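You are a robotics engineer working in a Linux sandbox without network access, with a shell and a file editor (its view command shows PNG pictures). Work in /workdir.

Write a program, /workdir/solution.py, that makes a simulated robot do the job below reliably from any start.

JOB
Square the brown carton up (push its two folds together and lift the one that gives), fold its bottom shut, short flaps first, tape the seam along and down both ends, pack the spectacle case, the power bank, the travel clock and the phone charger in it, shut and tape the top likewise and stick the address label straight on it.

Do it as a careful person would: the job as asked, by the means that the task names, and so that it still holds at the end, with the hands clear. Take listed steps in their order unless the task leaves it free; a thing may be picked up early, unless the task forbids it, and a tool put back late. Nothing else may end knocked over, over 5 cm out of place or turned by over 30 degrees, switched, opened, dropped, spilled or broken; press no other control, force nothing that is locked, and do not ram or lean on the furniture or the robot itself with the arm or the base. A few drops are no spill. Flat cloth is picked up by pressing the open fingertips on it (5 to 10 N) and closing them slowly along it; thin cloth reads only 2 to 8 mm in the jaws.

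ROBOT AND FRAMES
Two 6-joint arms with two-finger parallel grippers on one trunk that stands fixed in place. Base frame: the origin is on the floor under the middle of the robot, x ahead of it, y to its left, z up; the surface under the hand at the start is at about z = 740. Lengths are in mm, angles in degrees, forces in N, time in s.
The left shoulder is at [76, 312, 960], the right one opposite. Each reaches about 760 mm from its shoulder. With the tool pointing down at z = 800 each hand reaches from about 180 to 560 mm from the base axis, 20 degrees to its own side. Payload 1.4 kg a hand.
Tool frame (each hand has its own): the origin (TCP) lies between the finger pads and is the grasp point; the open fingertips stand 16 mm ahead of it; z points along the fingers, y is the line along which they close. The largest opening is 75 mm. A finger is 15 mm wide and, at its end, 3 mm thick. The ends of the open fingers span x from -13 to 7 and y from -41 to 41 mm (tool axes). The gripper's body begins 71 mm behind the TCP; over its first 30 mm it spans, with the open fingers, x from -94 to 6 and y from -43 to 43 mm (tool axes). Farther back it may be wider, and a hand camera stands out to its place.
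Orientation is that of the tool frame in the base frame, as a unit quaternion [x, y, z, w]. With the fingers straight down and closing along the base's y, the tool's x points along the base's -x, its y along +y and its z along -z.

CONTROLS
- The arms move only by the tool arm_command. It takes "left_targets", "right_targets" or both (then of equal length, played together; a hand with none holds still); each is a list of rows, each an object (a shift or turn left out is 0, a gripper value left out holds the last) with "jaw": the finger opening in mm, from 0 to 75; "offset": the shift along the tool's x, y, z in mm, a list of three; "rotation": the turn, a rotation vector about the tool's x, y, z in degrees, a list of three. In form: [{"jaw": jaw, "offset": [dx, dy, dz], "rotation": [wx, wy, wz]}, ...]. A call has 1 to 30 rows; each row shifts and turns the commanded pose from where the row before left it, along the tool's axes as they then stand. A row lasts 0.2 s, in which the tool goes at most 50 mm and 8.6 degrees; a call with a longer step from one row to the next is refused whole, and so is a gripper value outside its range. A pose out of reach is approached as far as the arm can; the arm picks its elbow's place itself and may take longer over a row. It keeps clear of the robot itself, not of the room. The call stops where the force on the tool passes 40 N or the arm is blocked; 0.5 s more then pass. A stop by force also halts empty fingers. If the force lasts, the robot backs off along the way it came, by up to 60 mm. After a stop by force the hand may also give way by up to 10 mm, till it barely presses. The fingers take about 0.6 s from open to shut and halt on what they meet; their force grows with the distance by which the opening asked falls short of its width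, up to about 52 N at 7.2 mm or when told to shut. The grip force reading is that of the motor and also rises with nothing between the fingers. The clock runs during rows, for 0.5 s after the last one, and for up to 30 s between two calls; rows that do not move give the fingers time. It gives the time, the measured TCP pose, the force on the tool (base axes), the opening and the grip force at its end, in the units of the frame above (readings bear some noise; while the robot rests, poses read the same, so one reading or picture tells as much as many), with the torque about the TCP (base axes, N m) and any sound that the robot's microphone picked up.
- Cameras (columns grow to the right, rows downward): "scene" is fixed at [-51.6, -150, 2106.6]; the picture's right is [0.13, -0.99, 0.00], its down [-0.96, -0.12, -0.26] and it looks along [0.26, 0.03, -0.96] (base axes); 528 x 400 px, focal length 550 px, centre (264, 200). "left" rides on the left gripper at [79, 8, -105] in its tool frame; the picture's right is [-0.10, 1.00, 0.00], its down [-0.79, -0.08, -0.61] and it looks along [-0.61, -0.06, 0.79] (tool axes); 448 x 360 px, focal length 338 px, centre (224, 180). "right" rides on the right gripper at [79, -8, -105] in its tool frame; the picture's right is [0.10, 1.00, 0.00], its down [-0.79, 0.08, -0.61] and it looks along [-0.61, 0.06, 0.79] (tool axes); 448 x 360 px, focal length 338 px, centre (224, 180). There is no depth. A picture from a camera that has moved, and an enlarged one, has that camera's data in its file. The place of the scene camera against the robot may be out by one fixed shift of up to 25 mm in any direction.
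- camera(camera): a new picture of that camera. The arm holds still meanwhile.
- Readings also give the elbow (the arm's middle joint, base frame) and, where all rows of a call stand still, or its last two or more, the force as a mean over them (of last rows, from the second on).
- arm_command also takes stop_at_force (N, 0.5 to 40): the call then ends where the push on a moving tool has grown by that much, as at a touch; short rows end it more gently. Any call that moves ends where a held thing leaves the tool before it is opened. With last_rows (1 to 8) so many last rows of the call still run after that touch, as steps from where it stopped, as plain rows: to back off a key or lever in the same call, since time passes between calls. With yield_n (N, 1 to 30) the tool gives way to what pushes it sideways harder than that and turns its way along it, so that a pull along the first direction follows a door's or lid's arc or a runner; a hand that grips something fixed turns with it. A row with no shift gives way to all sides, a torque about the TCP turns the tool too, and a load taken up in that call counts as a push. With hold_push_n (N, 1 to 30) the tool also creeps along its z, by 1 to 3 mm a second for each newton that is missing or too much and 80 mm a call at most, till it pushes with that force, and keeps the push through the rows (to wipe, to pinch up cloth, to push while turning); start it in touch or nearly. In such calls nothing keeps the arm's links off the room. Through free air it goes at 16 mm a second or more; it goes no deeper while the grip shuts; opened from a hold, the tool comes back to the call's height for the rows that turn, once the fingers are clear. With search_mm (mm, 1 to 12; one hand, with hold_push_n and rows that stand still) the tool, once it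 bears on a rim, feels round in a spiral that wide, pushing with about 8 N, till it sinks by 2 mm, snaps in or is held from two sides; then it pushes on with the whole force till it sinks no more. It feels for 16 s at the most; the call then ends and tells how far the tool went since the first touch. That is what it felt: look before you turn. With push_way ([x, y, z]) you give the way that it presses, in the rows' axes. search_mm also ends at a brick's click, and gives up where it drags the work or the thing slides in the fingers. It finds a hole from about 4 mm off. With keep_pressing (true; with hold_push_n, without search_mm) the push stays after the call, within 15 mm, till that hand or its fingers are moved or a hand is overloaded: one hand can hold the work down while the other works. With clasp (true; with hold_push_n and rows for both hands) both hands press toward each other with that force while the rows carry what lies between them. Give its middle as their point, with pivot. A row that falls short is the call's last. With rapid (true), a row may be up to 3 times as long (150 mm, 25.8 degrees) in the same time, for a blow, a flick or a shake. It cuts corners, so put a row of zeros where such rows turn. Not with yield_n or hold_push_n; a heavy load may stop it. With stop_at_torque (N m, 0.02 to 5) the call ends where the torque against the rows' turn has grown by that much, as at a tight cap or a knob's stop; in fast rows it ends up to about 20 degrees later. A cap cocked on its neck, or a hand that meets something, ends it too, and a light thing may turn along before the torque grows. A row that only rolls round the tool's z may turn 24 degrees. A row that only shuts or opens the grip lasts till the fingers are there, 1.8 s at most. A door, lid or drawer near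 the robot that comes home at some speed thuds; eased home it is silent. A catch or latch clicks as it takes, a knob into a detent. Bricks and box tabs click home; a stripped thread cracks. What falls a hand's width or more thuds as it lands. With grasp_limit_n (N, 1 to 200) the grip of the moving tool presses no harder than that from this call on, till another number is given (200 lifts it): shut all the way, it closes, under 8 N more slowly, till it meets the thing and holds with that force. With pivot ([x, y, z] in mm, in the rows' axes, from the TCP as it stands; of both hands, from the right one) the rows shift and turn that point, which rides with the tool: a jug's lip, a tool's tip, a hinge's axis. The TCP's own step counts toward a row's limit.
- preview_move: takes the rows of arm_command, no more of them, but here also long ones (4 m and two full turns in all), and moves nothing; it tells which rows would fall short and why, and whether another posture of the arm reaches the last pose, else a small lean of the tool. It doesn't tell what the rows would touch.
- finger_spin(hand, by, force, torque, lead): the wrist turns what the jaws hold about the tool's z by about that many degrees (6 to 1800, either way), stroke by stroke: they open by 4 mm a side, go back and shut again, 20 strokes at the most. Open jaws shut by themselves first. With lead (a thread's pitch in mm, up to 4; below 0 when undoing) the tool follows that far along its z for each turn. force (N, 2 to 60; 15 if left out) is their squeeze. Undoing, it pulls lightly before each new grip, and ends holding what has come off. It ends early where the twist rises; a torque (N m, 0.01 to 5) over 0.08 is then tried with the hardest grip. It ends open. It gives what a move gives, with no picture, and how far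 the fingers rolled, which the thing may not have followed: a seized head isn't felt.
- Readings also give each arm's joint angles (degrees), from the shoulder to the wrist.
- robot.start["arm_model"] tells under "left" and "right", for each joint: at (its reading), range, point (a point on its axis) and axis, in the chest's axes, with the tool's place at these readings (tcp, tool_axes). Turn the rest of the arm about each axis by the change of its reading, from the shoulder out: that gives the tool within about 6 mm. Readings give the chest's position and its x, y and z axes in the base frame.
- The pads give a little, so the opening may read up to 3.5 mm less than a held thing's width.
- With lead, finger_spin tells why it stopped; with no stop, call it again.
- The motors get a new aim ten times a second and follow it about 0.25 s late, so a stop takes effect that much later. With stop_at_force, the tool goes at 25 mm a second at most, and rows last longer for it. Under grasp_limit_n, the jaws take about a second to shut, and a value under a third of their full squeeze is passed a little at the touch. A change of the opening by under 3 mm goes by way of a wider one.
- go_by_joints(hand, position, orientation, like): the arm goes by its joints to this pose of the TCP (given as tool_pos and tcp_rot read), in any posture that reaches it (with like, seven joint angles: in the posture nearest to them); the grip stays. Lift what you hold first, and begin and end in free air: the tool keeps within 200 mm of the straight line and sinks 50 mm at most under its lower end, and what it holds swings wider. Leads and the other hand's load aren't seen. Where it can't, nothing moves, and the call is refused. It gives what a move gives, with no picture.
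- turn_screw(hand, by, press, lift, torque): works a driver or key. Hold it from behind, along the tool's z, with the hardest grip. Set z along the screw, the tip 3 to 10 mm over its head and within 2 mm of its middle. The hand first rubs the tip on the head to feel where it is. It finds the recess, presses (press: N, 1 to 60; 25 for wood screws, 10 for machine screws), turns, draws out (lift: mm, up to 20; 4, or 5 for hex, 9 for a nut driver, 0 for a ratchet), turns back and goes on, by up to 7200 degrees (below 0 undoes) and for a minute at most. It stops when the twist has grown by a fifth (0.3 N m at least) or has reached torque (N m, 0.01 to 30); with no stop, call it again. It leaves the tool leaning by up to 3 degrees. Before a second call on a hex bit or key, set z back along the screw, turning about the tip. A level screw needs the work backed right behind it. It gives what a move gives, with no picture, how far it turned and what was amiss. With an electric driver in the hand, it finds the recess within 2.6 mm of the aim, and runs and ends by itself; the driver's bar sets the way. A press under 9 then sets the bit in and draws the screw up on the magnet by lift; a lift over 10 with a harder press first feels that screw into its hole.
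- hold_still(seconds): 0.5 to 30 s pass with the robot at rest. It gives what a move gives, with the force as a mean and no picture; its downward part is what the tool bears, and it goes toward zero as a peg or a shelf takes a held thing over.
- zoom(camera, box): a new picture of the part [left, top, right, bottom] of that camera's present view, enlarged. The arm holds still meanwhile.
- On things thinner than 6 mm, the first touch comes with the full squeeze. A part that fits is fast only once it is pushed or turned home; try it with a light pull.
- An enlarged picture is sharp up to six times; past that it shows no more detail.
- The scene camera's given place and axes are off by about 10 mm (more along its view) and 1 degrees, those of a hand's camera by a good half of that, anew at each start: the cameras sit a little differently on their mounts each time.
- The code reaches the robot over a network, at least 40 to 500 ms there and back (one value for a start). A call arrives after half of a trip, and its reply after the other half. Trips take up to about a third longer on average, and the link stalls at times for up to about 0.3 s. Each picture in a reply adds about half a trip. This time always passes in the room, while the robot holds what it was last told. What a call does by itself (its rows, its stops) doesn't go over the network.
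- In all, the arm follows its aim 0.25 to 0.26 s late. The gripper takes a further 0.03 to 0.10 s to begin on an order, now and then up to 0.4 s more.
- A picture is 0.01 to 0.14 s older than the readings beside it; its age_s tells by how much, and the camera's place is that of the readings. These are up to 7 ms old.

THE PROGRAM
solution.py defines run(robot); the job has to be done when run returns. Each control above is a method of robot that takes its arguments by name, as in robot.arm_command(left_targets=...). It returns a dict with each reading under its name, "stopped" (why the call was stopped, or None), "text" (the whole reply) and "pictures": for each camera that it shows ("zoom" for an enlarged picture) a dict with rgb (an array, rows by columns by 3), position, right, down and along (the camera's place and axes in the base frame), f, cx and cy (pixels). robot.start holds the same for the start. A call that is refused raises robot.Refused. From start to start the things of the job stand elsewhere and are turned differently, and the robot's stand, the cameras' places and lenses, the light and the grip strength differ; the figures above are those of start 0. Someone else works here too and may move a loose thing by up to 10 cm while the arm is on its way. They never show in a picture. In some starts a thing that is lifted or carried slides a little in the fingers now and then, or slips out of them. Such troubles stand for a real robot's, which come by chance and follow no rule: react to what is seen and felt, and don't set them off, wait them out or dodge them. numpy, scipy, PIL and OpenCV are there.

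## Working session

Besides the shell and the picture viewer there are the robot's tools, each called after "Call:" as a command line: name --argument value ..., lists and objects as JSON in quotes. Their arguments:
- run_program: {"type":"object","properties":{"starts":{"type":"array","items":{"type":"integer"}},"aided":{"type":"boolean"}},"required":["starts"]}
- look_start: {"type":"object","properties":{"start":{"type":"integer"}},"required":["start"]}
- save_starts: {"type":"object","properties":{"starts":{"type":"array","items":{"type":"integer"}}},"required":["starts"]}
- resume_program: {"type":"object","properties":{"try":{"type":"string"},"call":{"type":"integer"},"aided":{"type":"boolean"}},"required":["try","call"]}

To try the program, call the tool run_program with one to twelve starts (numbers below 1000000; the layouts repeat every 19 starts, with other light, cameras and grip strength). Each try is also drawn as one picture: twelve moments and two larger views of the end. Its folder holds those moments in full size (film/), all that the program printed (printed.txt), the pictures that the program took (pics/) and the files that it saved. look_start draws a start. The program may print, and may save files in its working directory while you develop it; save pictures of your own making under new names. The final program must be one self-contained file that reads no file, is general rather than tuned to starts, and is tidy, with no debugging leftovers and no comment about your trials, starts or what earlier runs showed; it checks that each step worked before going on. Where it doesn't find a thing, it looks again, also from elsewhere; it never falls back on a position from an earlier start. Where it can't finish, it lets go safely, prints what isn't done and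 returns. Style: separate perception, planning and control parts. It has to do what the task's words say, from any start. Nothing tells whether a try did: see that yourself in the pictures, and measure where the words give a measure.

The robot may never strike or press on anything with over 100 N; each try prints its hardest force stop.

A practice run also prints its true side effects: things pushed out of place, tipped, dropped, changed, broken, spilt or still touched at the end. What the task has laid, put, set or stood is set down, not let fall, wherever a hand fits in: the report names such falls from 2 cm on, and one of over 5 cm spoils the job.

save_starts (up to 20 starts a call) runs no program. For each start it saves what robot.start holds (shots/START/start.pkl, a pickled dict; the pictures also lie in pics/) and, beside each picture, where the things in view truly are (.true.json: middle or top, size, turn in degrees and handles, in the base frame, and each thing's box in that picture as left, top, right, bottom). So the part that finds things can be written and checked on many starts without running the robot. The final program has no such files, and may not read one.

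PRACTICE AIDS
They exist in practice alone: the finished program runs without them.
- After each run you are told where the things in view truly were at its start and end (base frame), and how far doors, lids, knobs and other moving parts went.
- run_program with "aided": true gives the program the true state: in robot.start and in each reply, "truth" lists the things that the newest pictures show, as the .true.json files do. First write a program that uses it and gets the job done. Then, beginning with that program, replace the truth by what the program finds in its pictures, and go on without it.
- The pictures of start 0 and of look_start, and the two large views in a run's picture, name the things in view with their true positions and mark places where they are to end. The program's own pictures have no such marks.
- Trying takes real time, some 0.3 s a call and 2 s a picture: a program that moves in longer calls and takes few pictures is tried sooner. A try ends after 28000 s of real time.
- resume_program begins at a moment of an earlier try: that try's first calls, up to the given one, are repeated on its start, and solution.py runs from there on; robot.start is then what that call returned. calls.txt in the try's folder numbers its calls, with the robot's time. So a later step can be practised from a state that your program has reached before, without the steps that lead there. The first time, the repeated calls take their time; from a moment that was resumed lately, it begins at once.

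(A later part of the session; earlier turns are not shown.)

```bash
cd /workdir && cat src/40_views.py src/45_finding.py
```

```text
# ======================================================================================================
# PERCEPTION
# ======================================================================================================

FINGER_OUTLINE = ((7, 16), (-3, 16), (-15, 0), (-45, -30), (-94, -45), (-94, -60), (7, -60))


def grown(mask, pixels):
    disc = cv2.getStructuringElement(cv2.MORPH_ELLIPSE, (2 * pixels + 1,) * 2)
    return cv2.dilate(mask.astype(np.uint8), disc) > 0


class View:
    """A hand camera's picture with the camera's true pose and the part of it that the robot hides."""

    def __init__(self, picture, arm, other):
        self.rgb = np.array(picture['rgb'], np.uint8)
        self.focal, self.centre = picture['f'], vec(picture['cx'], picture['cy']) - 0.5
        self.arm, self.mount = arm, arm.mount_in(picture)
        self.joints_less_offsets = arm.joints - arm.offsets
        self.pose = self._kinds = None
        self.locate()
        self.hidden = self._robot_mask(arm, other)

    def locate(self):
        """Works out the camera's pose by the arm's present calibration."""
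        self.pose = self.arm.tool(self.joints_less_offsets + self.arm.offsets) @ self.mount @ self.arm.mount_error

    def local(self, points):
        return (points - self.pose[:3, 3]) @ self.pose[:3, :3]

    def pixels(self, points):
        local = self.local(points)
        return self.centre + self.focal * local[..., :2] / np.maximum(local[..., 2:], 15)

    def bearings(self, pixels):
        flat = (np.asarray(pixels, float) - self.centre) / self.focal
        return unit(np.concatenate([flat, np.ones_like(flat[..., :1])], axis=-1))

    def at_height(self, pixels, z):
        rays = self.bearings(pixels) @ self.pose[:3, :3].T
        return self.pose[:3, 3] + rays * (z - self.pose[2, 3]) / np.minimum(rays[..., 2:], -0.05)

    def shows(self, points):
        """Which points lie in the part of the picture that the robot leaves free."""
        free = sampled((~self.hidden).astype(np.uint8), self.pixels(points).reshape(1, -1, 2))
        return (free.reshape(points.shape[:-1]) > 0) & (self.local(points)[..., 2] > 50)

    def coloured(self, colours):
        """The mask of the pixels that have one of the named colours."""
        if self._kinds is None:
            tint = tints(cv2.GaussianBlur(self.rgb.astype(np.float32), (0, 0), 0.9)) - self.arm.table_tint
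            nearest = np.argmin([(tint[..., 0] - a) ** 2 + (tint[..., 1] - b) ** 2 for a, b in COLOURS.values()], axis=0)
            warmer_than_table = tint[..., 0] - tint[..., 1] > 0.08 - 0.12 * np.minimum(tint[..., 2], 0)
            nearest = np.where(nearest < 2, warmer_than_table, nearest)     # shadows warm the table's colour too
            neutral = np.abs(tint[..., :2] - COLOURS['white']).max(axis=-1) < 0.17
            self._kinds = np.where(neutral & (tint[..., 2] < -0.62), len(COLOURS), nearest).astype(np.uint8)
        return np.isin([*COLOURS, 'black'], colours)[self._kinds]

    def covered(self, solids):
        """The mask of the pixels on which convex solids, each given by its corners, are seen."""
        mask = np.zeros(self.rgb.shape[:2], np.uint8)
        for corners in solids:
            if self.local(corners)[:, 2].max() > 15:
                cv2.fillConvexPoly(mask, cv2.convexHull(np.round(self.pixels(corners)).astype(np.int32)), 1)
        return mask > 0

    def _robot_mask(self, arm, other):
        solids = [place(arm.pose, [(x, sign * (arm.width / 2 + out * (8 - 0.3 * z)), z)
                                   for x, z in FINGER_OUTLINE for out in (0, 1)]) for sign in (-1, 1)]
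        solids.append(Box(arm.pose @ shift(-44, 0, -69), vec(50, 48, 11)).corners())
        ball = unit(np.vstack([CUBE, np.eye(3), -np.eye(3)]))
        solids += [centre + 1.25 * radius * ball for centre, radius in zip(*other.spheres(other.joints))]
        pixels = np.indices(self.rgb.shape[1::-1]).T[2::4, 2::4]
        on_deck = DECK.distance(self.at_height(pixels, DECK.pose[2, 3] + DECK.half[2])) < 1
        return grown(self.covered(solids) | on_deck.repeat(4, axis=0).repeat(4, axis=1), 5)


def matched_features(views):
    """Features seen in two views: the numbers of the views and the bearings in each."""
    sift = cv2.SIFT_create(700, contrastThreshold=0.015, enable_precise_upscale=True)
    found = {}
    for number, view in enumerate(views):
        free = (~grown(view.hidden, 18)).astype(np.uint8)
        keys, codes = sift.detectAndCompute(cv2.cvtColor(view.rgb, cv2.COLOR_RGB2GRAY), free)
        if len(keys) >= 15:
            found[number] = view.bearings([key.pt for key in keys]), np.sqrt(codes / codes.sum(1, keepdims=True))
    matches = [np.zeros((0, 8))]
    for i, j in combinations(found, 2):
        unlike = 1 - found[i][1] @ found[j][1].T
        best_two = np.partition(unlike, 1, axis=1)
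        distinct = best_two[:, 0] < 0.56 * best_two[:, 1]
        a, b = found[i][0][distinct], found[j][0][unlike.argmin(axis=1)[distinct]]
        if len(np.unique(b, axis=0)) < 15:
            continue
        _, fitting = cv2.findEssentialMat(a[:, :2] / a[:, 2:], b[:, :2] / b[:, 2:], np.eye(3), cv2.RANSAC,
                                          0.995, 1.2 / views[i].focal, 200)
        if fitting is not None and fitting.sum() >= 15:
            matches.append(np.column_stack([np.full((len(a), 2), (i, j)), a, b])[fitting[:, 0] > 0])
    matches = np.vstack(matches)
    return matches[:, 0].astype(int), matches[:, 1].astype(int), matches[:, 2:5], matches[:, 5:]


def sight_lines(views, matches):
    """For each match: the first camera's place, the way to the second, and the two rays."""
    i, j, a, b = matches
    poses = np.array([view.pose for view in views])
    return (poses[i, :3, 3], poses[j, :3, 3] - poses[i, :3, 3],
            np.einsum('nij,nj->ni', poses[i, :3, :3], a), np.einsum('nij,nj->ni', poses[j, :3, :3], b))


def misses(views, matches):
    """By how many pixels the two rays of each match pass one another."""
    _, between, u, v = sight_lines(views, matches)
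    across_u, across_v = np.cross(between, u), np.cross(between, v)
    spread = np.sqrt((across_u ** 2 + across_v ** 2).sum(axis=1) + 1e-6)
    return views[0].focal * (across_u * v).sum(axis=1) / spread


def feature_points(views, matches, tolerance):
    """The places of the features whose rays meet within so many pixels and at a useful angle."""
    origin, between, u, v = sight_lines(views, matches)
    across = np.cross(u, v)
    size = (across ** 2).sum(axis=1) + 1e-9
    reach = (np.cross(between, v) * across).sum(axis=1) / size
    good = (size > 0.06) & (reach > 100) & (reach < 1000) & (np.abs(misses(views, matches)) < tolerance)
    return (origin + u * reach[:, None])[good]


class Calibration:
    """Finds each arm's joint offsets, camera mount and base shift from features seen in many postures."""

    SPREAD = vec(0.4, 0.5, 0.5, 2, 2, 2, 4, 4, 7, 0.5, 0.5, 0.5, 3, 3, 3)

    def __init__(self, arms):
        self.arms = arms
        # The readings are taken as about right with the tool straight down in the middle of its range.
        self.middles = [joints_for(arm.side, shift(400, 200 * arm.side, 800) @ DOWN) for arm in arms]
        self.sags = [sag(arm.side, middle) for arm, middle in zip(arms, self.middles)]

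    def _misses(self, values, views, matches):
        for arm, own, middle, sagged in zip(self.arms, values.reshape(len(self.arms), -1), self.middles, self.sags):
            arm.offsets, arm.mount_error = own[:6], shift(*own[6:9]) @ spin(own[9:12])
            read, true = link_frames(arm.side, [middle, middle + own[:6] + sagged])[-1][:, :3, 3]
            arm.base = shift(*(own[12:] + read - true))
        for view in views:
            view.locate()
        return misses(views, matches)

    def fit(self, views, matches):
        """Sets the arms and the views to the best values; returns the median miss in pixels."""
        spread = np.tile(self.SPREAD, len(self.arms))
        best = robust_fit(lambda values: (self._misses(values, views, matches), 0.4), 0 * spread, spread,
                          (25, 10, 4, 2, 1, 0.7, 0.7, 0.7))
        dbg('values', best)
        return np.median(np.abs(self._misses(best, views, matches)))


def find_leaflet(points, tolerance, rng):
    """The printed board that stands behind the work, as a box through the feature points on it."""
    points = points[(points[:, 2] > TABLE + 20) & (points[:, 2] < TABLE + 400) & (points[:, 0] > 300)]
    if len(points) < 30:
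        return None
    design = np.column_stack([np.ones(len(points)), points[:, 1:]])
    trials = [np.linalg.lstsq(design[rows], points[rows, 0], rcond=None)[0]
              for rows in rng.integers(len(points), size=(200, 3))]
    on = max((np.abs(design @ plane - points[:, 0]) < tolerance for plane in trials), key=np.sum)
    plane = np.linalg.lstsq(design[on], points[on, 0], rcond=None)[0]
    pose = facing(points[on].mean(axis=0), vec(-1, *plane[1:]), (0, 0, 1))
    low, high = np.percentile(place(inv(pose), points[on]), (0.2, 99.8), axis=0)
    low[0] = (TABLE - pose[2, 3]) / pose[2, 0]
    return Box(pose @ shift(*(low + high)[:2] / 2), vec(*(high - low)[:2] / 2 + (15, 45), 2))


# Colours as (log red/green, log blue/green) less those of the table top, which takes out each camera's cast.
COLOURS = {'table': (0, 0), 'card': (0.105, -0.125), 'grey': (-0.05, 0.07), 'white': (-0.11, 0.2),
           'orange': (0.25, -0.55), 'red': (0.95, 0.02), 'wine': (0.62, 0.3),
           'blue': (-0.55, 0.62), 'green': (-0.55, -0.18), 'dark wood': (0.38, 0.05)}


def tints(rgb):
    """Log red/green, log blue/green and log brightness."""
    logs = np.log(np.asarray(rgb, np.float32) + 4)
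    return np.stack([logs[..., 0] - logs[..., 1], logs[..., 2] - logs[..., 1], logs[..., 1]], axis=-1)


def sampled(image, pixels):
    return cv2.remap(image, *np.moveaxis(pixels.astype(np.float32), -1, 0), cv2.INTER_LINEAR)


def table_grid(step=10):
    return np.stack(np.meshgrid(np.arange(100, 800, step), np.arange(-950, 550, step), TABLE, indexing='ij'),
                    axis=-1)[:, :, 0]


def table_tint(views):
    """The colour of the table top in one camera's views: that of the brighter part of what lies at its height."""
    grid = table_grid()[20:45, 30:115]
    seen = np.vstack([tints(sampled(view.rgb, view.pixels(grid)))[view.shows(grid)] for view in views])
    warm = seen[seen[:, 0] - seen[:, 1] > np.percentile(seen[:, 0] - seen[:, 1], 20)]
    return np.median(warm[warm[:, 2] > np.percentile(warm[:, 2], 75)], axis=0)


def filled(mask):
    """The mask with each of its patches made convex."""
    solid = np.zeros(mask.shape, np.uint8)
    for contour in cv2.findContours(mask.astype(np.uint8), cv2.RETR_EXTERNAL, cv2.CHAIN_APPROX_SIMPLE)[0]:
        cv2.fillConvexPoly(solid, cv2.convexHull(contour), 1)
    return solid > 0


class Silhouette:
    """The part of a view that has certain colours, with points along its edge and their outward normals."""

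    COARSE = 4

    def __init__(self, view, colours, behind=()):
        self.view = view
        self.hidden = view.hidden | grown(view.covered(behind), 4)
        mask = view.coloured(colours) & ~self.hidden
        mask = ~grown(~grown(~grown(~mask, 1), 3), 2)
        self.mask = mask if 'card' in colours else filled(mask)
        votes = (2.0 * self.mask - 1) * ~self.hidden
        self.votes = cv2.resize(votes, None, fx=1 / self.COARSE, fy=1 / self.COARSE, interpolation=cv2.INTER_AREA)
        self.points, self.normals = self._edge(grown(mask, 2) & ~grown(self.hidden, 4))

    def _edge(self, usable):
        usable[:4] = usable[-4:] = usable[:, :4] = usable[:, -4:] = False
        rows, columns = np.nonzero(self.mask & grown(~self.mask, 1) & usable)
        rows, columns = rows[(rows + columns // 2) % 2 == 0], columns[(rows + columns // 2) % 2 == 0]
        slopes = np.gradient(cv2.GaussianBlur(self.mask.astype(np.float32), (0, 0), 2.5))
        normals = -unit(np.column_stack([slopes[1][rows, columns], slopes[0][rows, columns]]))
        points = np.column_stack([columns, rows]).astype(float)
        if len(points):
            steps = np.arange(-3.5, 4, 0.5)
            across = sampled(self.view.rgb.astype(np.float32), points[:, None] + steps[:, None] * normals[:, None])
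            change = norm(across[:, 2:] - across[:, :-2], axis=2) ** 4 + 1e-6
            points += normals * (change @ steps[1:-1] / change.sum(axis=1))[:, None]
        return points, normals

    def blobs(self, height, area):
        """Where, at a height, the patches lie that are not much smaller or larger than an area."""
        _, _, stats, centres = cv2.connectedComponentsWithStats(self.mask.astype(np.uint8))
        places = self.view.at_height(centres[1:], height)
        sizes = stats[1:, cv2.CC_STAT_AREA] * (self.view.local(places)[:, 2] / self.view.focal) ** 2
        return places[(sizes > 0.25 * area) & (sizes < 2.5 * area), :2]

    def overlap(self, solids):
        """The area of the solids' picture that has the colours, less that which has not."""
        canvas = np.zeros(self.votes.shape, np.uint8)
        for corners in solids:
            pixels = (self.view.pixels(corners) + 0.5) / self.COARSE - 0.5
            cv2.fillConvexPoly(canvas, cv2.convexHull(np.round(16 * pixels).astype(np.int32)), 1, shift=4)
        return self.votes[canvas > 0].sum()

    def offsets(self, solids):
        """How far each edge point lies outside the solids' outline in mm, and whether it faces the same way."""
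        offsets, alike = np.full(len(self.points), np.inf), np.zeros(len(self.points), bool)
        for corners in solids:
            pixels = self.view.pixels(corners)
            hull = pixels[cv2.convexHull(pixels.astype(np.float32), returnPoints=False)[:, 0]]
            normals = unit((np.roll(hull, -1, axis=0) - hull) @ [[0, -1], [1, 0]])
            outside = self.points @ normals.T - (hull * normals).sum(axis=1)
            own = outside.max(axis=1)
            alike = np.where(own < offsets, (normals[outside.argmax(axis=1)] * self.normals).sum(axis=1) > 0.8, alike)
            offsets = np.minimum(offsets, own)
        return offsets * norm(self.view.local(solids[0].mean(axis=0))) / self.view.focal, alike

    def support(self, solids):
        """Counts of the pixels on the solids' outline: those near an edge of the silhouette, and all in view."""
        inside = self.view.covered(solids)
        outline = inside & grown(~inside, 1) & ~grown(self.hidden, 6)
        return (outline & grown(self.mask, 4) & grown(~self.mask, 4)).sum(), outline.sum()

    def tally(self, solids):
        """Counts of pixels: coloured and all within the solids' picture, then the same in a band round it."""
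        inside = self.view.covered(solids)
        band = grown(inside, 9) & ~grown(inside, 2)
        return [(part & ~self.hidden & kind).sum() for part in (inside, band) for kind in (self.mask, True)]


def outline_quality(silhouettes, solids):
    """The share of the solids' outline in view along which the silhouettes have an edge."""
    supported, length = np.sum([silhouette.support(solids) for silhouette in silhouettes], axis=0)
    return supported / (length + 30)


def match_quality(silhouettes, solids):
    """1 where the solids just cover the coloured patches, 0 or less where they have nothing to do with them."""
    coloured, inside, spilt, band = np.sum([silhouette.tally(solids) for silhouette in silhouettes], axis=0)
    return coloured / (inside + 100) - spilt / (band + 20)


def fit_outline(silhouettes, solids_for, start, spread, scales=(8, 5, 3, 2, 1.5, 1.5)):
    """The values, near a start, for which the outline of the solids lies on the silhouettes' edges."""
    def residuals(values):
        solids = solids_for(values)
        offsets, alike = map(np.concatenate, zip(*[silhouette.offsets(solids) for silhouette in silhouettes]))
        return offsets, 0.1 * alike
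    return robust_fit(residuals, vec(*start), vec(*spread), scales)


def find_thing(thing, views, behind=(), where=None):
    """The pose of a thing and how well it matches. `where` tells the places at which it may be."""
    silhouettes = [Silhouette(view, thing.colours, behind) for view in views]
    main = thing.parts[0]
    spots = np.vstack([silhouette.blobs(TABLE + main[:, 2].mean(), np.ptp(main, axis=0)[:2].prod())
                       for silhouette in silhouettes])
    spots = [spot for number, spot in enumerate(spots)
             if (where is None or where(spot)) and not (norm(spots[:number] - spot, axis=1) < 8).any()]

    def pose_for(values):
        return on_table(*values) @ shift(*-main.mean(axis=0)[:2])

    def solids_for(values):
        return thing.solids(pose_for(values))

    def seeing(values):
        return [one for one in silhouettes if max(one.view.shows(part).mean() for part in solids_for(values)) > 0.25]

    starts = [] if thing.pose is None else [vec(*thing.solids()[0].mean(axis=0)[:2], heading(thing.pose))]
    for spot in spots:
        witnesses = seeing((*spot, 0))
        start = max(((*spot, yaw) for yaw in range(-thing.symmetry // 2, thing.symmetry // 2, 10)),
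                    key=lambda values: sum(one.overlap(solids_for(values)) for one in witnesses))
        nearly_square = thing.size[0] < 1.3 * thing.size[1] and thing.symmetry > 90
        starts += [start + vec(0, 0, quarter) for quarter in (0, 90)[:1 + nearly_square]]
    best = None, 0.0
    for start in filter(seeing, starts):
        values = fit_outline(seeing(start), solids_for, start, (30, 30, 30))
        quality = match_quality(seeing(start), solids_for(values))
        if quality > best[1]:
            best = pose_for(values), quality
    return best


def find_carton(expected, views, loose=(), roam=60):
    """The carton near where it is expected, and how well it matches. `loose` gives the spread of further values:
    the angle between its walls, then those of its flaps."""
    silhouettes = [Silhouette(view, ('card', 'orange')) for view in views]
    start = vec(expected.x, expected.y, expected.yaw, expected.corner, *expected.flaps)

    def carton_for(values):
        x, y, yaw, corner, *flaps = np.r_[values, start[len(values):]]
        return replace(expected, x=x, y=y, yaw=yaw, corner=corner, flaps=tuple(flaps))

    shape = carton_for((0, 0, 0)).solids()

    def mismatch(values):
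        solids = [place(shift(*values[:2]) @ rz(values[2]), corners) for corners in shape]
        return -sum(silhouette.overlap(solids) for silhouette in silhouettes)

    rough, _ = descend(mismatch, start[:3], vec(roam, roam, roam / 5), 250, np.random.default_rng(0))
    results = []
    for first in (start[:3], rough):
        values = fit_outline(silhouettes, lambda values: carton_for(values).solids(),
                             np.r_[first, start[3:3 + len(loose)]], (30, 30, 10, *loose), (14, 10, 7, 5, 3, 2, 1.5, 1.5))
        results.append((carton_for(values), outline_quality(silhouettes, carton_for(values).solids())))
    return max(results, key=lambda result: result[1])


class TableTop:
    """Where the table top is, as a convex outline round the places at which it was seen."""

    def __init__(self, views, back):
        grid = table_grid()
        votes = sum((sampled(view.coloured(('table',)).astype(np.float32), view.pixels(grid)) - 0.6)
                    * view.shows(grid) for view in views)
        seen = grown(~grown(votes <= 0, 3), 3) & (grid[..., 0] < back)
        self.outline = cv2.convexHull(grid[seen][:, :2].astype(np.float32))
        self.back = back

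    def room(self, points):
        """How far the outermost of some points is inside the table's edge."""
        return min(cv2.pointPolygonTest(self.outline, (float(x), float(y)), True) for x, y, *_ in points)

    def may_hold(self, spot):
        return self.room([(min(spot[0], self.back - 100), spot[1])]) > -25 and spot[0] < self.back + 150
```

```bash
cd /workdir && cat src/50_planning.py src/55_movements.py
```

```text
# ======================================================================================================
# PLANNING
# ======================================================================================================

def sphere_gaps(centres, radii, other_centres, other_radii):
    """The smallest gap between two sets of spheres, for each posture."""
    squares = ((centres ** 2).sum(axis=-1)[..., :, None] + (other_centres ** 2).sum(axis=-1)[..., None, :]
               - 2 * centres @ np.swapaxes(other_centres, -1, -2))
    return (np.sqrt(np.maximum(squares, 0)) - radii[:, None] - other_radii).min(axis=(-1, -2))


class Planner:
    """Knows what stands in the room, rates postures and finds ways between them."""

    FINGERTIPS = 4      # the first spheres of a hand

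    def __init__(self, arms, rng):
        self.arms, self.rng = arms, rng
        self.obstacles = {'robot': ROBOT_BODY, 'table': [Box(shift(600, 0, TABLE - 100), vec(600, 1500, 100))],
                          'unseen sides': [Box(shift(0, y, 1000), vec(1500, 200, 900)) for y in (760, -1050)]}

    def other(self, arm):
        return self.arms[arm is self.arms[0]]

    def room_gap(self, arm, joints, jaw=None, ignore=(), touching=()):
        """Gap to the obstacles and to the arm itself. The fingertips and the load may meet those `touching`."""
        centres, radii = arm.spheres(joints, jaw)
        upper = len(radii) - len(UPPER_ARM_SPHERES)
        hand = upper - len(FOREARM_SPHERES) - len(WRIST_SPHERES)
        gap = sphere_gaps(centres[..., :hand, :], radii[:hand], centres[..., upper:, :], radii[upper:]) - 10
        moving = np.arange(upper + 4)
        passive = np.r_[self.FINGERTIPS:hand - len(arm.load.spheres), hand:upper + 4]
        for name, boxes in self.obstacles.items():
            if name not in ignore:
                which = passive if name in touching else moving
                for box in boxes:
                    gap = np.minimum(gap, (box.distance(centres[..., which, :]) - radii[which]).min(axis=-1))
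        return gap

    def arm_gap(self, arm, joints, jaw=None, other_joints=None, other_jaw=None):
        other = self.other(arm)
        theirs = other.spheres(other.joints if other_joints is None else other_joints, other_jaw)
        return sphere_gaps(*arm.spheres(joints, jaw), *theirs) - 4

    def gap(self, arm, joints, jaw=None, ignore=()):
        return np.minimum(self.room_gap(arm, joints, jaw, ignore), self.arm_gap(arm, joints, jaw))

    def guard_gap(self, commands, jaws):
        """The gap that the robot's own guard sees round the commanded arms, to its body and to one another."""
        spheres = [arm.spheres(own, jaws.get(arm), as_read=True) for arm, own in commands.items()]
        gaps = [(box.distance(centres[..., :-3, :]) - radii[:-3]).min()
                for centres, radii in spheres[:len(jaws)] for box in ROBOT_BODY]
        return min(gaps + [sphere_gaps(*one, *other).min() for one, other in combinations(spheres, 2)])

    def strain(self, paths, ignore=(), touching=(), alone=False):
        """A cost for following aims, given for one arm or for both: 0 with room to spare all round."""
        cost, joints, commands, jaws = 0.0, {}, {}, {}
        for arm, aims in paths.items():
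            joints[arm] = arm.solve(np.array([aim.pose for aim in aims]))
            jaws[arm] = max(arm.width if aim.jaw is None else aim.jaw for aim in aims)
            effort = arm.effort_for(joints[arm], [aim.force for aim in aims], aims[0].at)
            commands[arm] = arm.commands_for(joints[arm], effort)
            margin = min(arm.margin(joints[arm]).min(), arm.margin(commands[arm] + arm.offsets).min() + 2)
            gap = self.room_gap(arm, joints[arm], jaws[arm], ignore, touching).min()
            cost += max(8 - margin, 0) ** 2 / 8 + 10 * max(3 - margin, 0) + shortfall(gap, 12)
        if not alone:
            arm = next(iter(paths))
            other = self.other(arm)
            commands.setdefault(other, other.command)
            cost += shortfall(self.arm_gap(arm, joints[arm], jaws[arm], joints.get(other), jaws.get(other)).min(), 16)
        gap = self.guard_gap(commands, jaws)
        return cost + shortfall(gap, 16) + 3 * max(8 - gap, 0)

    def best(self, paths_for, settings, penalty=None, **allowances):
        """Chooses the settings of a movement, each given as name: (usual value, spread), for the least strain."""
        usual, spread = np.array(list(settings.values()), float).T

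        def chosen(away):
            return dict(zip(settings, usual + away * spread))

        def cost(away):
            return ((away ** 2 + away ** 4).sum() + (penalty(**chosen(away)) if penalty else 0)
                    + self.strain(paths_for(**chosen(away)), **allowances))

        away, least = descend(cost, 0 * usual, 1, 20 * len(usual) + 20, self.rng, enough=0.3)
        if least > 0.5:
            polished = minimize(cost, away, method='BFGS', options=dict(maxiter=14, eps=0.01))
            away, least = polished.x, polished.fun
        return chosen(away), least

    def look_postures(self, arm, targets, eye, spread, border=None):
        """Free postures whose hand camera is near an eye point and looks at some points, with a cost for each.

        With a border (a value of y) the arm keeps to its side of that instead of minding the other arm.
        """
        eyes = eye + spread * self.rng.normal(size=(1500, 3))
        towards = targets.mean(axis=0) - eyes
        cameras = facing(eyes, towards, self.rng.normal(size=eyes.shape)) @ rx(self.rng.uniform(-17, -6, len(eyes)))
        joints = arm.solve(cameras @ inv(arm.camera))
        good = np.flatnonzero((arm.margin(joints) > 5) & (norm(towards, axis=1) > 200))[:150]
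        centres, radii = arm.spheres(joints[good], OPEN)
        aside = (self.arm_gap(arm, joints[good], OPEN) if border is None
                 else (arm.side * (centres[..., 1] - border) - radii).min(axis=-1))
        good = good[(aside > 20) & (self.room_gap(arm, joints[good], OPEN) > 28)]
        local = (targets - eyes[good, None]) @ cameras[good, :3, :3]
        out, down = np.abs(local[..., 0] / local[..., 2]), local[..., 1] / local[..., 2]
        past_fingers = (down < np.maximum(out - 0.5, -0.2)) | (out < 0.2) & (down < 0.33)
        unseen = 1 - (past_fingers & (out < 0.62) & (down > -0.5)).mean(axis=1)
        return joints[good], norm(eyes[good] - eye, axis=1) + 0.4 * norm(joints[good] - arm.joints, axis=1) + 200 * unseen

    def look_posture(self, arm, targets, eye, border=None):
        for spread in (35, 70, 120, 200):
            joints, costs = self.look_postures(arm, np.atleast_2d(targets), eye, spread, border)
            if len(joints) >= 10:
                return joints[costs.argmin()]
        raise Setback(f'the {arm.name} camera has no place to look from')

    def varied_look_postures(self, arm, target, count):
        """Postures that look at a target and differ as much as can be, in a short round trip."""
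        pool = np.vstack([self.look_postures(arm, target + 40 * self.rng.normal(size=(1, 3)),
                                             vec(300, 200 * arm.side, 1050), 130, -40)[0] for _ in range(8)])
        chosen = [arm.joints]
        for _ in range(count):
            chosen.append(pool[cdist(pool, chosen).min(axis=1).argmax()])
        tour = [chosen.pop(0)]
        while chosen:
            tour.append(chosen.pop(cdist(tour[-1:], chosen).argmin()))
        return tour[1:]

    def free_together(self, goals, jaw):
        """Whether both arms can go straight to their goals at the same time."""
        shares = np.linspace(0, 1, 40)[:, None]
        (arm, own), (other, theirs) = [(arm, arm.joints + shares * (goal - arm.joints)) for arm, goal in goals.items()]
        gaps = (self.room_gap(arm, own, jaw), self.room_gap(other, theirs, jaw), self.arm_gap(arm, own, jaw, theirs, jaw))
        return all(gap.min() > min(20, gap[0] - 1, gap[-1] - 1) for gap in gaps)

    def route(self, arm, goal, jaw=None, ignore=()):
        """Postures to pass on the way to a goal, by a road map whose links are tested as they are needed."""
        ends = np.array([arm.joints, goal])
        end_gaps = self.gap(arm, ends, jaw, ignore)
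        if end_gaps[1] < -12 or arm.margin(goal) < -1:
            raise Setback(f'the {arm.name} arm cannot take the pose that is needed')

        def free(joints, wanted):
            needed = np.minimum(wanted, (end_gaps - 2 + wanted / 60 * cdist(joints, ends)).min(axis=1))
            return self.gap(arm, joints, jaw, ignore) > needed

        for count, spread, wanted in ((0, 0, 22), (60, 20, 22), (120, 35, 15), (200, 25, 8), (250, 50, 4)):
            shares = np.clip(self.rng.uniform(-0.3, 1.3, (count, 1)), 0, 1)
            scatter = spread * self.rng.random((count, 1)) * self.rng.normal(size=(count, 6))
            nodes = ends[0] + shares * (ends[1] - ends[0]) + scatter
            nodes = np.vstack([ends, nodes[(arm.margin(nodes) > 3) & free(nodes, wanted)] if count else nodes])
            lengths = cdist(nodes, nodes) ** 1.1 + 15
            tested = set()
            for _ in range(1 + 2 * count):
                _, before = dijkstra(lengths, indices=1, return_predecessors=True)
                if before[0] < 0:
                    break
                way = [0]
                while way[-1] != 1:
                    way.append(before[way[-1]])
                for a, b in zip(way, way[1:]):
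                    steps = int(norm(nodes[a] - nodes[b]) / 3) + 2
                    if (a, b) not in tested and not free(np.linspace(nodes[a], nodes[b], steps), wanted).all():
                        lengths[a, b] = lengths[b, a] = 0
                        break
                    tested.add((a, b))
                else:
                    return list(nodes[way[1:]])
        raise Setback(f'the {arm.name} arm finds no free way')


UP = vec(0, 0, 1)


def tip_aim(frame, point, attitude, jaw=None, force=(0, 0, 0)):
    """An aim with the fingertips at a point. The point, the attitude and the force are given in a frame."""
    return Aim(frame @ shift(*point) @ attitude @ shift(*-TIP), jaw, along(frame, *force))


def aside(side):
    """Where a hand is out of the way, up and out to its own side."""
    return Aim(shift(270, 380 * side, 1020) @ ry(-15) @ DOWN, 0)


def shortfall(value, wanted):
    """A cost for a clearance in mm that is less than wanted."""
    return max(wanted - value, 0) ** 2 / 12


def item_grip(item, quarters, tilt=0.0, roll=0.0, offset=0.0):
    """The tool's pose in an item's frame for a grip across it, with the fingertips just clear of the table."""
    return rz(90 * quarters) @ shift(offset, 0, 19.5 + item.size[2] / 10 + 0.45 * abs(roll)) @ rx(roll) @ ry(tilt) @ DOWN


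class Squaring:
    """The left fingertips stop the flat carton's left fold while the right ones lift the other and carry it over."""

    FOLD = (LENGTH + WIDTH) / 2

    def __init__(self, carton, x, left_tilt, left_late_tilt, left_lean, right_tilt, right_lean):
        self.frame = on_table(carton.x, carton.y, carton.yaw) @ shift(x)
        self.left_tilts, self.left_lean = (left_tilt, left_late_tilt), left_lean
        self.right_attitude = rx(right_tilt) @ ry(right_lean) @ DOWN
        self.left_fold = self.FOLD

    def left(self, out=0.0, up=0.0, force=(0, 0, 0), angle=0.0):
        late = np.interp(angle, (35, 60), (0, 1))
        attitude = rx(-np.interp(late, (0, 1), self.left_tilts)) @ ry(self.left_lean) @ DOWN
        return tip_aim(self.frame, (0, self.left_fold + out, up + 2 * late), attitude, 0, force)

    def right(self, out=0.0, up=0.0, force=(0, 0, 0), angle=0.0):
        point = (0, self.left_fold - LENGTH - WIDTH * cos(angle) - out, WIDTH * sin(angle) + up)
        return tip_aim(self.frame, point, self.right_attitude, 0, force)

    @staticmethod
    def diagonal(angle):
        """The way from the right fold to the left one."""
        return unit(vec(0, LENGTH + WIDTH * cos(angle), -WIDTH * sin(angle)))


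class Tumble:
    """Both hands clasp the carton's end walls, turn it over by an angle, away from the robot, and set it down."""

    JAW, CLASP = 62.0, 7.0
    TILTS = {1: 57.0, -1: 53.0}         # any steeper, and the hands' bodies would meet the walls
    SETTINGS = dict(middle=(-20, 20), short_by=(0, 7), x=(0, 12), z=(0, 12), turning_x=(0, 25))

    def __init__(self, before, after, angle, middle, short_by, x, z, turning_x):
        self.before, self.after, self.angle, self.turning_x = before, after, angle, after.x + turning_x
        self.sweep = max(angle - abs(short_by), 0)      # the carton tips the rest of the way as it is set down
        self.first, self.spot = middle - self.sweep / 2, (x, z)
        self.corners = place(inv(shift(*before.pose[:3, 3]) @ rz(before.yaw)), np.vstack(before.solids()))
        self.edge = self.corners[place(ry(45), self.corners)[:, 2].argmin()]

    def frame(self, station):
        """The level frame in the carton's middle, placed as if the carton rolled home over its lower edge."""
        x, y, yaw, angle, lift = station
        ahead = (place(ry(self.angle), self.edge) - place(ry(max(angle, self.angle - 30)), self.edge))[0]
        return on_table(x, y, yaw) @ shift(ahead * (angle > 0), 0, lift - place(ry(angle), self.corners)[:, 2].min())

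    def aim(self, side, station, out=0.0, up=0.0, clasp=0.0):
        angle = station[3]
        point = place(ry(angle), (self.spot[0], side * (LENGTH / 2 + CARD + 2 + out), self.spot[1])) + up * UP
        attitude = ry(self.first + min(angle, self.sweep)) @ rx(-side * self.TILTS[side]) @ rz(-90) @ DOWN
        return tip_aim(self.frame(station), point, attitude, self.JAW, (0, -side * clasp, 0.08 * clasp))

    def stations(self):
        """Place, angle turned and height over the table, from the clasp to the setting down."""
        a, b = self.before, self.after
        turning = [(self.turning_x, b.y, b.yaw, angle, 22) for angle in np.linspace(0.1, 1, 6) * self.sweep]
        return [(a.x, a.y, a.yaw, 0, 0), (a.x, a.y, a.yaw, 0, 28), *turning,
                (b.x, b.y, b.yaw, self.sweep, 14), (b.x, b.y, b.yaw, self.sweep, 0), (b.x, b.y, b.yaw, self.angle, -1)]

    def swept(self):
        """The places that the carton's corners pass."""
        return np.vstack([place(self.frame(station) @ ry(station[3]), self.corners) for station in self.stations()[2:]])

    def approach(self, side):
        return [self.aim(side, self.stations()[0], *away) for away in ((45, 35), (22, 0), (0, 0))]

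    def carry(self, side):
        return [self.aim(side, station, clasp=self.CLASP) for station in self.stations()]

    def leave(self, side):
        return [self.aim(side, self.stations()[-1], *away) for away in ((0, 2), (22, 5), (45, 25))]


class Folding:
    """Each hand's shut fingers fold one of two opposite flaps in, so that their pushes cancel."""

    REACH = 54.0        # from the crease to the fingertips
    FLAPS, STAGES, RESTING = {}, (), 0.0

    def __init__(self, carton, **settings):
        self.carton, self.settings = carton, settings

    def stance(self, side, angle):
        """The fingertips' shift along the crease and the tool's attitude, in the carton's axes."""
        raise NotImplementedError

    def aim(self, side, angle, force=0.0, off=0.0):
        flap = inv(self.carton.pose) @ self.carton.flap(self.FLAPS[side], angle)
        aside, attitude = self.stance(side, angle)
        return tip_aim(self.carton.pose, place(flap, (4 + off, 0, self.REACH)) + aside, attitude, 0, along(flap, -force))

    def approach(self, side):
        return self.aim(side, self.STAGES[0][0], off=10).moved(35 * UP)

    def outline(self, side):
        return [self.approach(side)] + [self.aim(side, *stage) for stage in self.STAGES]

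    def leave(self, side):
        back = [self.aim(side, angle) for angle, _ in self.STAGES[-2::-1] if angle > self.RESTING - 45]
        return back + [back[-1].moved(35 * UP)]

    def folded_to(self, angle):
        return replace(self.carton, flaps=tuple(angle if which in self.FLAPS.values() else before
                                                for which, before in enumerate(self.carton.flaps)))

    def penalty(self):
        """A cost for coming close to the carton with more than the fingers' ends."""
        gaps = {side: [] for side in self.FLAPS}
        for angle, _ in self.STAGES[::-3]:
            boxes = self.folded_to(angle).flap_boxes()
            for side in self.FLAPS:
                spheres = hand_spheres(side, 0)[6:]
                centres = place(self.aim(side, angle).pose, spheres[:, :3])
                gaps[side] += [(box.distance(centres) - spheres[:, 3]).min() for box in boxes]
        return sum(shortfall(min(own), 6) for own in gaps.values())


class ShortFolding(Folding):
    FLAPS, RESTING = {1: LEFT, -1: RIGHT}, 88.0
    STAGES = ((-25, 0), (0, 0), (25, 1.5), (50, 3), (75, 4), (100, 4), (120, 4), (138, 4), (154, 4))    # angle, force
    SETTINGS = dict(x=(-25, 12), left_lean=(-5, 8), right_lean=(-5, 8), left_tilt=(10, 5), right_tilt=(8, 5))

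    def stance(self, side, angle):
        hand = 'left' if side > 0 else 'right'
        tilt = np.interp(angle, (0, 100, 154), (35, 26, self.settings[hand + '_tilt']))
        return (self.settings['x'], 0, 0), rx(-side * tilt) @ ry(self.settings[hand + '_lean']) @ DOWN


class LongFolding(Folding):
    FLAPS, RESTING = {1: NEAR, -1: FAR}, 52.0
    STAGES = ((-18, 0), (0, 0), (12, 4), (28, 7), (48, 7.3), (68, 6.6), (84, 7), (91, 10))
    SETTINGS = dict(y=(0, 15), left_tilt=(42, 8), right_tilt=(42, 8), left_lean=(-18, 4), right_lean=(17, 4))

    def stance(self, side, angle):
        hand = 'left' if side > 0 else 'right'
        lean = self.settings[hand + '_lean'] * np.interp(angle, (-18, 0), (0.4, 1))
        return (0, self.settings['y'], 0), ry(lean) @ rx(-side * self.settings[hand + '_tilt']) @ rz(-90 * side) @ DOWN


def holding_down(carton, tilt):
    """The left hand's way down onto the half shut long flaps, near the left end of the seam."""
    return [tip_aim(carton.top, (0, 85, height), rx(-tilt) @ rz(-90) @ DOWN, jaw, -force * UP)
            for height, jaw, force in ((85, 72, 0), (38, 72, 0), (22, 60, 7), (8, 44, 13), (1, 36, 18))]


def gun_grip(tilt, turned=False):
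    """The tool's pose in the gun's frame for a grip on the handle. Turned, the fingers' narrow side faces the roll."""
    x, z = (-195, Gun.MIDDLE - 7) if turned else (-208 - 0.6 * max(tilt, 0), Gun.MIDDLE - 2)
    return shift(x, 30.8, z) @ rz(2.2 + 180 * turned) @ ry(tilt) @ DOWN


class Taping:
    """The roller's way up the right wall, along the seam and down the left wall.

    The soft arm cannot press on an edge without slipping off it, so the roller rounds each edge as its push fades.
    """

    SETTINGS = dict(tilt=(4, 5), last_lean=(82, 6), x=(-55, 8), y=(10, 35), yaw=(-68, 25), pitch=(-30, 12), roll=(25, 35))
    GRIP = gun_grip(4, turned=True)
    UPRIGHT = ry(90) @ rx(180)          # the gun with its roller down and the roll to the right
    EDGE = LENGTH / 2 + CARD
    WALL, TOP, LOW = EDGE + Gun.ROLLER_RADIUS, Gun.ROLLER_RADIUS, -58.0     # places of the roller's axis

    def __init__(self, carton, tilt, last_lean, x, y, yaw, pitch, roll):
        self.frame, self.grip, self.last_lean = carton.top, gun_grip(tilt, turned=True), last_lean
        self.pinned_at, self.pinning_attitude = (x, y), rz(yaw) @ ry(pitch) @ rz(roll) @ DOWN

    def aim(self, y, z, lean, along_seam=0.0, down=0.0):
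        gun = self.frame @ shift(0, y, z) @ rx(-lean) @ self.UPRIGHT @ shift(z=-Gun.MIDDLE)
        roller = tuple(place(inv(self.grip), Gun.MIDDLE * UP))
        return Aim(gun @ self.grip, None, along(self.frame, 0, along_seam, -down), roller)

    def approach(self):
        return [self.aim(-self.WALL - off, self.LOW, -24) for off in (70, 12)]

    def up_the_wall(self):
        return [self.aim(-self.WALL, z, lean, push) for z, lean, push
                in ((self.LOW, -24, 0), (self.LOW, -24, 4.5), (-20, -24, 4.5), (-6, -20, 3.5))]

    def onto_the_top(self):
        return [self.aim(-self.WALL, self.TOP, -19, 3.5), self.aim(18 - self.EDGE, self.TOP, -16, 1.2)]

    def first_half(self):
        """As far as is needed for the strip to keep the flaps shut."""
        return [self.aim(y, self.TOP, -15, 0.6, 5.5) for y in (30 - self.EDGE, 25)]

    def second_half(self):
        return [self.aim(self.EDGE - 30, self.TOP, 55, down=5.5)]

    def off_the_top(self):
        return [self.aim(self.EDGE - 8, self.TOP, 74, down=3), self.aim(self.WALL + 1, -9, self.last_lean),
                self.aim(self.WALL + 1, -20, self.last_lean)]

    def down_the_wall(self):
        return [self.aim(self.WALL, z, self.last_lean, -4.5) for z in (-24, self.LOW - 6)]

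    def parting(self):
        """Draws the gun off the left wall till the tape parts."""
        return [self.aim(self.WALL + off, self.LOW - 4, lean)
                for off, lean in ((4, self.last_lean), (12, 60), (50, 40), (100, 20), (125, 10))]

    def pinning(self):
        """The left fingertips' way, over the right arm, down onto the near flap, to keep the carton from sliding."""
        return [tip_aim(self.frame, (*self.pinned_at, up), self.pinning_attitude, 0, -force * UP)
                for up, force in ((35, 0), (2, 0), (0, 13))]


@dataclass
class Slot:
    """An item's place in the carton, and about how the hand has to lean and grip to fit in with it."""
    place: tuple
    tilt: float = 0.0
    offset: float = 0.0


class Packing:
    """The right hand's way into the open carton with an item."""

    FLOOR = 2 * CARD
    SLOTS = {'spectacle case': Slot((34, 0, 0)), 'power bank': Slot((-34, 22, 0), -3, -12),
             'travel clock': Slot((-34, -58, 0), 20, 6), 'phone charger': Slot((-34, 14, 23), -3)}

    def __init__(self, carton, item, tilt, roll, offset):
        x, y, z = self.SLOTS[item.name].place
        self.grip = item_grip(item, 0, tilt, 0, offset)
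        self.pose = on_table(carton.x, carton.y, carton.yaw) @ shift(x, y, z + self.FLOOR) @ rz(90)
        self.held = self.pose @ shift(z=item.size[1] / 2 * sin(abs(roll))) @ rx(-np.sign(x) * roll)
        self.depth = LONG_WALL + FLAP - z

    def way_in(self):
        return [Aim(self.held @ self.grip, at=(0, 0, 0)).moved(up * UP) for up in (self.depth + 22, 70, 14, 0)]


class Labelling:
    """The left hand takes the label by its free edge and lays it, drooping end first, beside the seam."""

    SETTINGS = dict(pitch=(27, 3), skew=(0, 12), roll=(0, 6), y=(0, 15))

    def __init__(self, feeder, carton, flip, pitch, skew, roll, y):
        self.edge = feeder.pose @ shift(-Feeder.LABEL[0] / 2, 0, Feeder.LABEL[2])
        self.target = carton.top @ shift(-28, y) @ rz(-90)
        self.attitude, self.roll = ry(pitch) @ rz(skew) @ ry(90) @ rz(90 * flip), roll

    def to_feeder(self):
        return [Aim(self.edge @ shift(x, 0, z) @ self.attitude @ rz(self.roll), 40) for x, z in ((-55, 22), (-1, 7))]

    def from_feeder(self):
        return [Aim(self.edge @ shift(x, 0, z) @ self.attitude @ rz(self.roll)) for x, z in ((-22, 13), (-75, 25), (-95, 95))]

    def load(self):
        drooping = [(reach, y, -0.7 * reach) for reach in (25, 55, 85) for y in (-22, 22)]
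        return Load(np.column_stack([place(inv(self.attitude), drooping), np.full(len(drooping), 16)]))

    def laying(self):
        return [Aim(self.target @ shift(x, 0, z) @ self.attitude)
                for x, z in ((-39, 110), (-39, 78), (-55, 51), (-65, 34), (-67, 21))]

    def leaving(self):
        return [Aim(self.target @ shift(x, 0, z) @ self.attitude) for x, z in ((-85, 20), (-105, 24), (-115, 55))]

    def pressing(self, x, y, tilt, lean):
        """The right fingertips' way down onto a point of the label."""
        attitude = rz(90) @ rx(tilt) @ ry(lean) @ DOWN
        return [tip_aim(self.target, (x, y, up), attitude, 0, -force * UP) for up, force in ((30, 0), (2, 0), (0, 9))]
```

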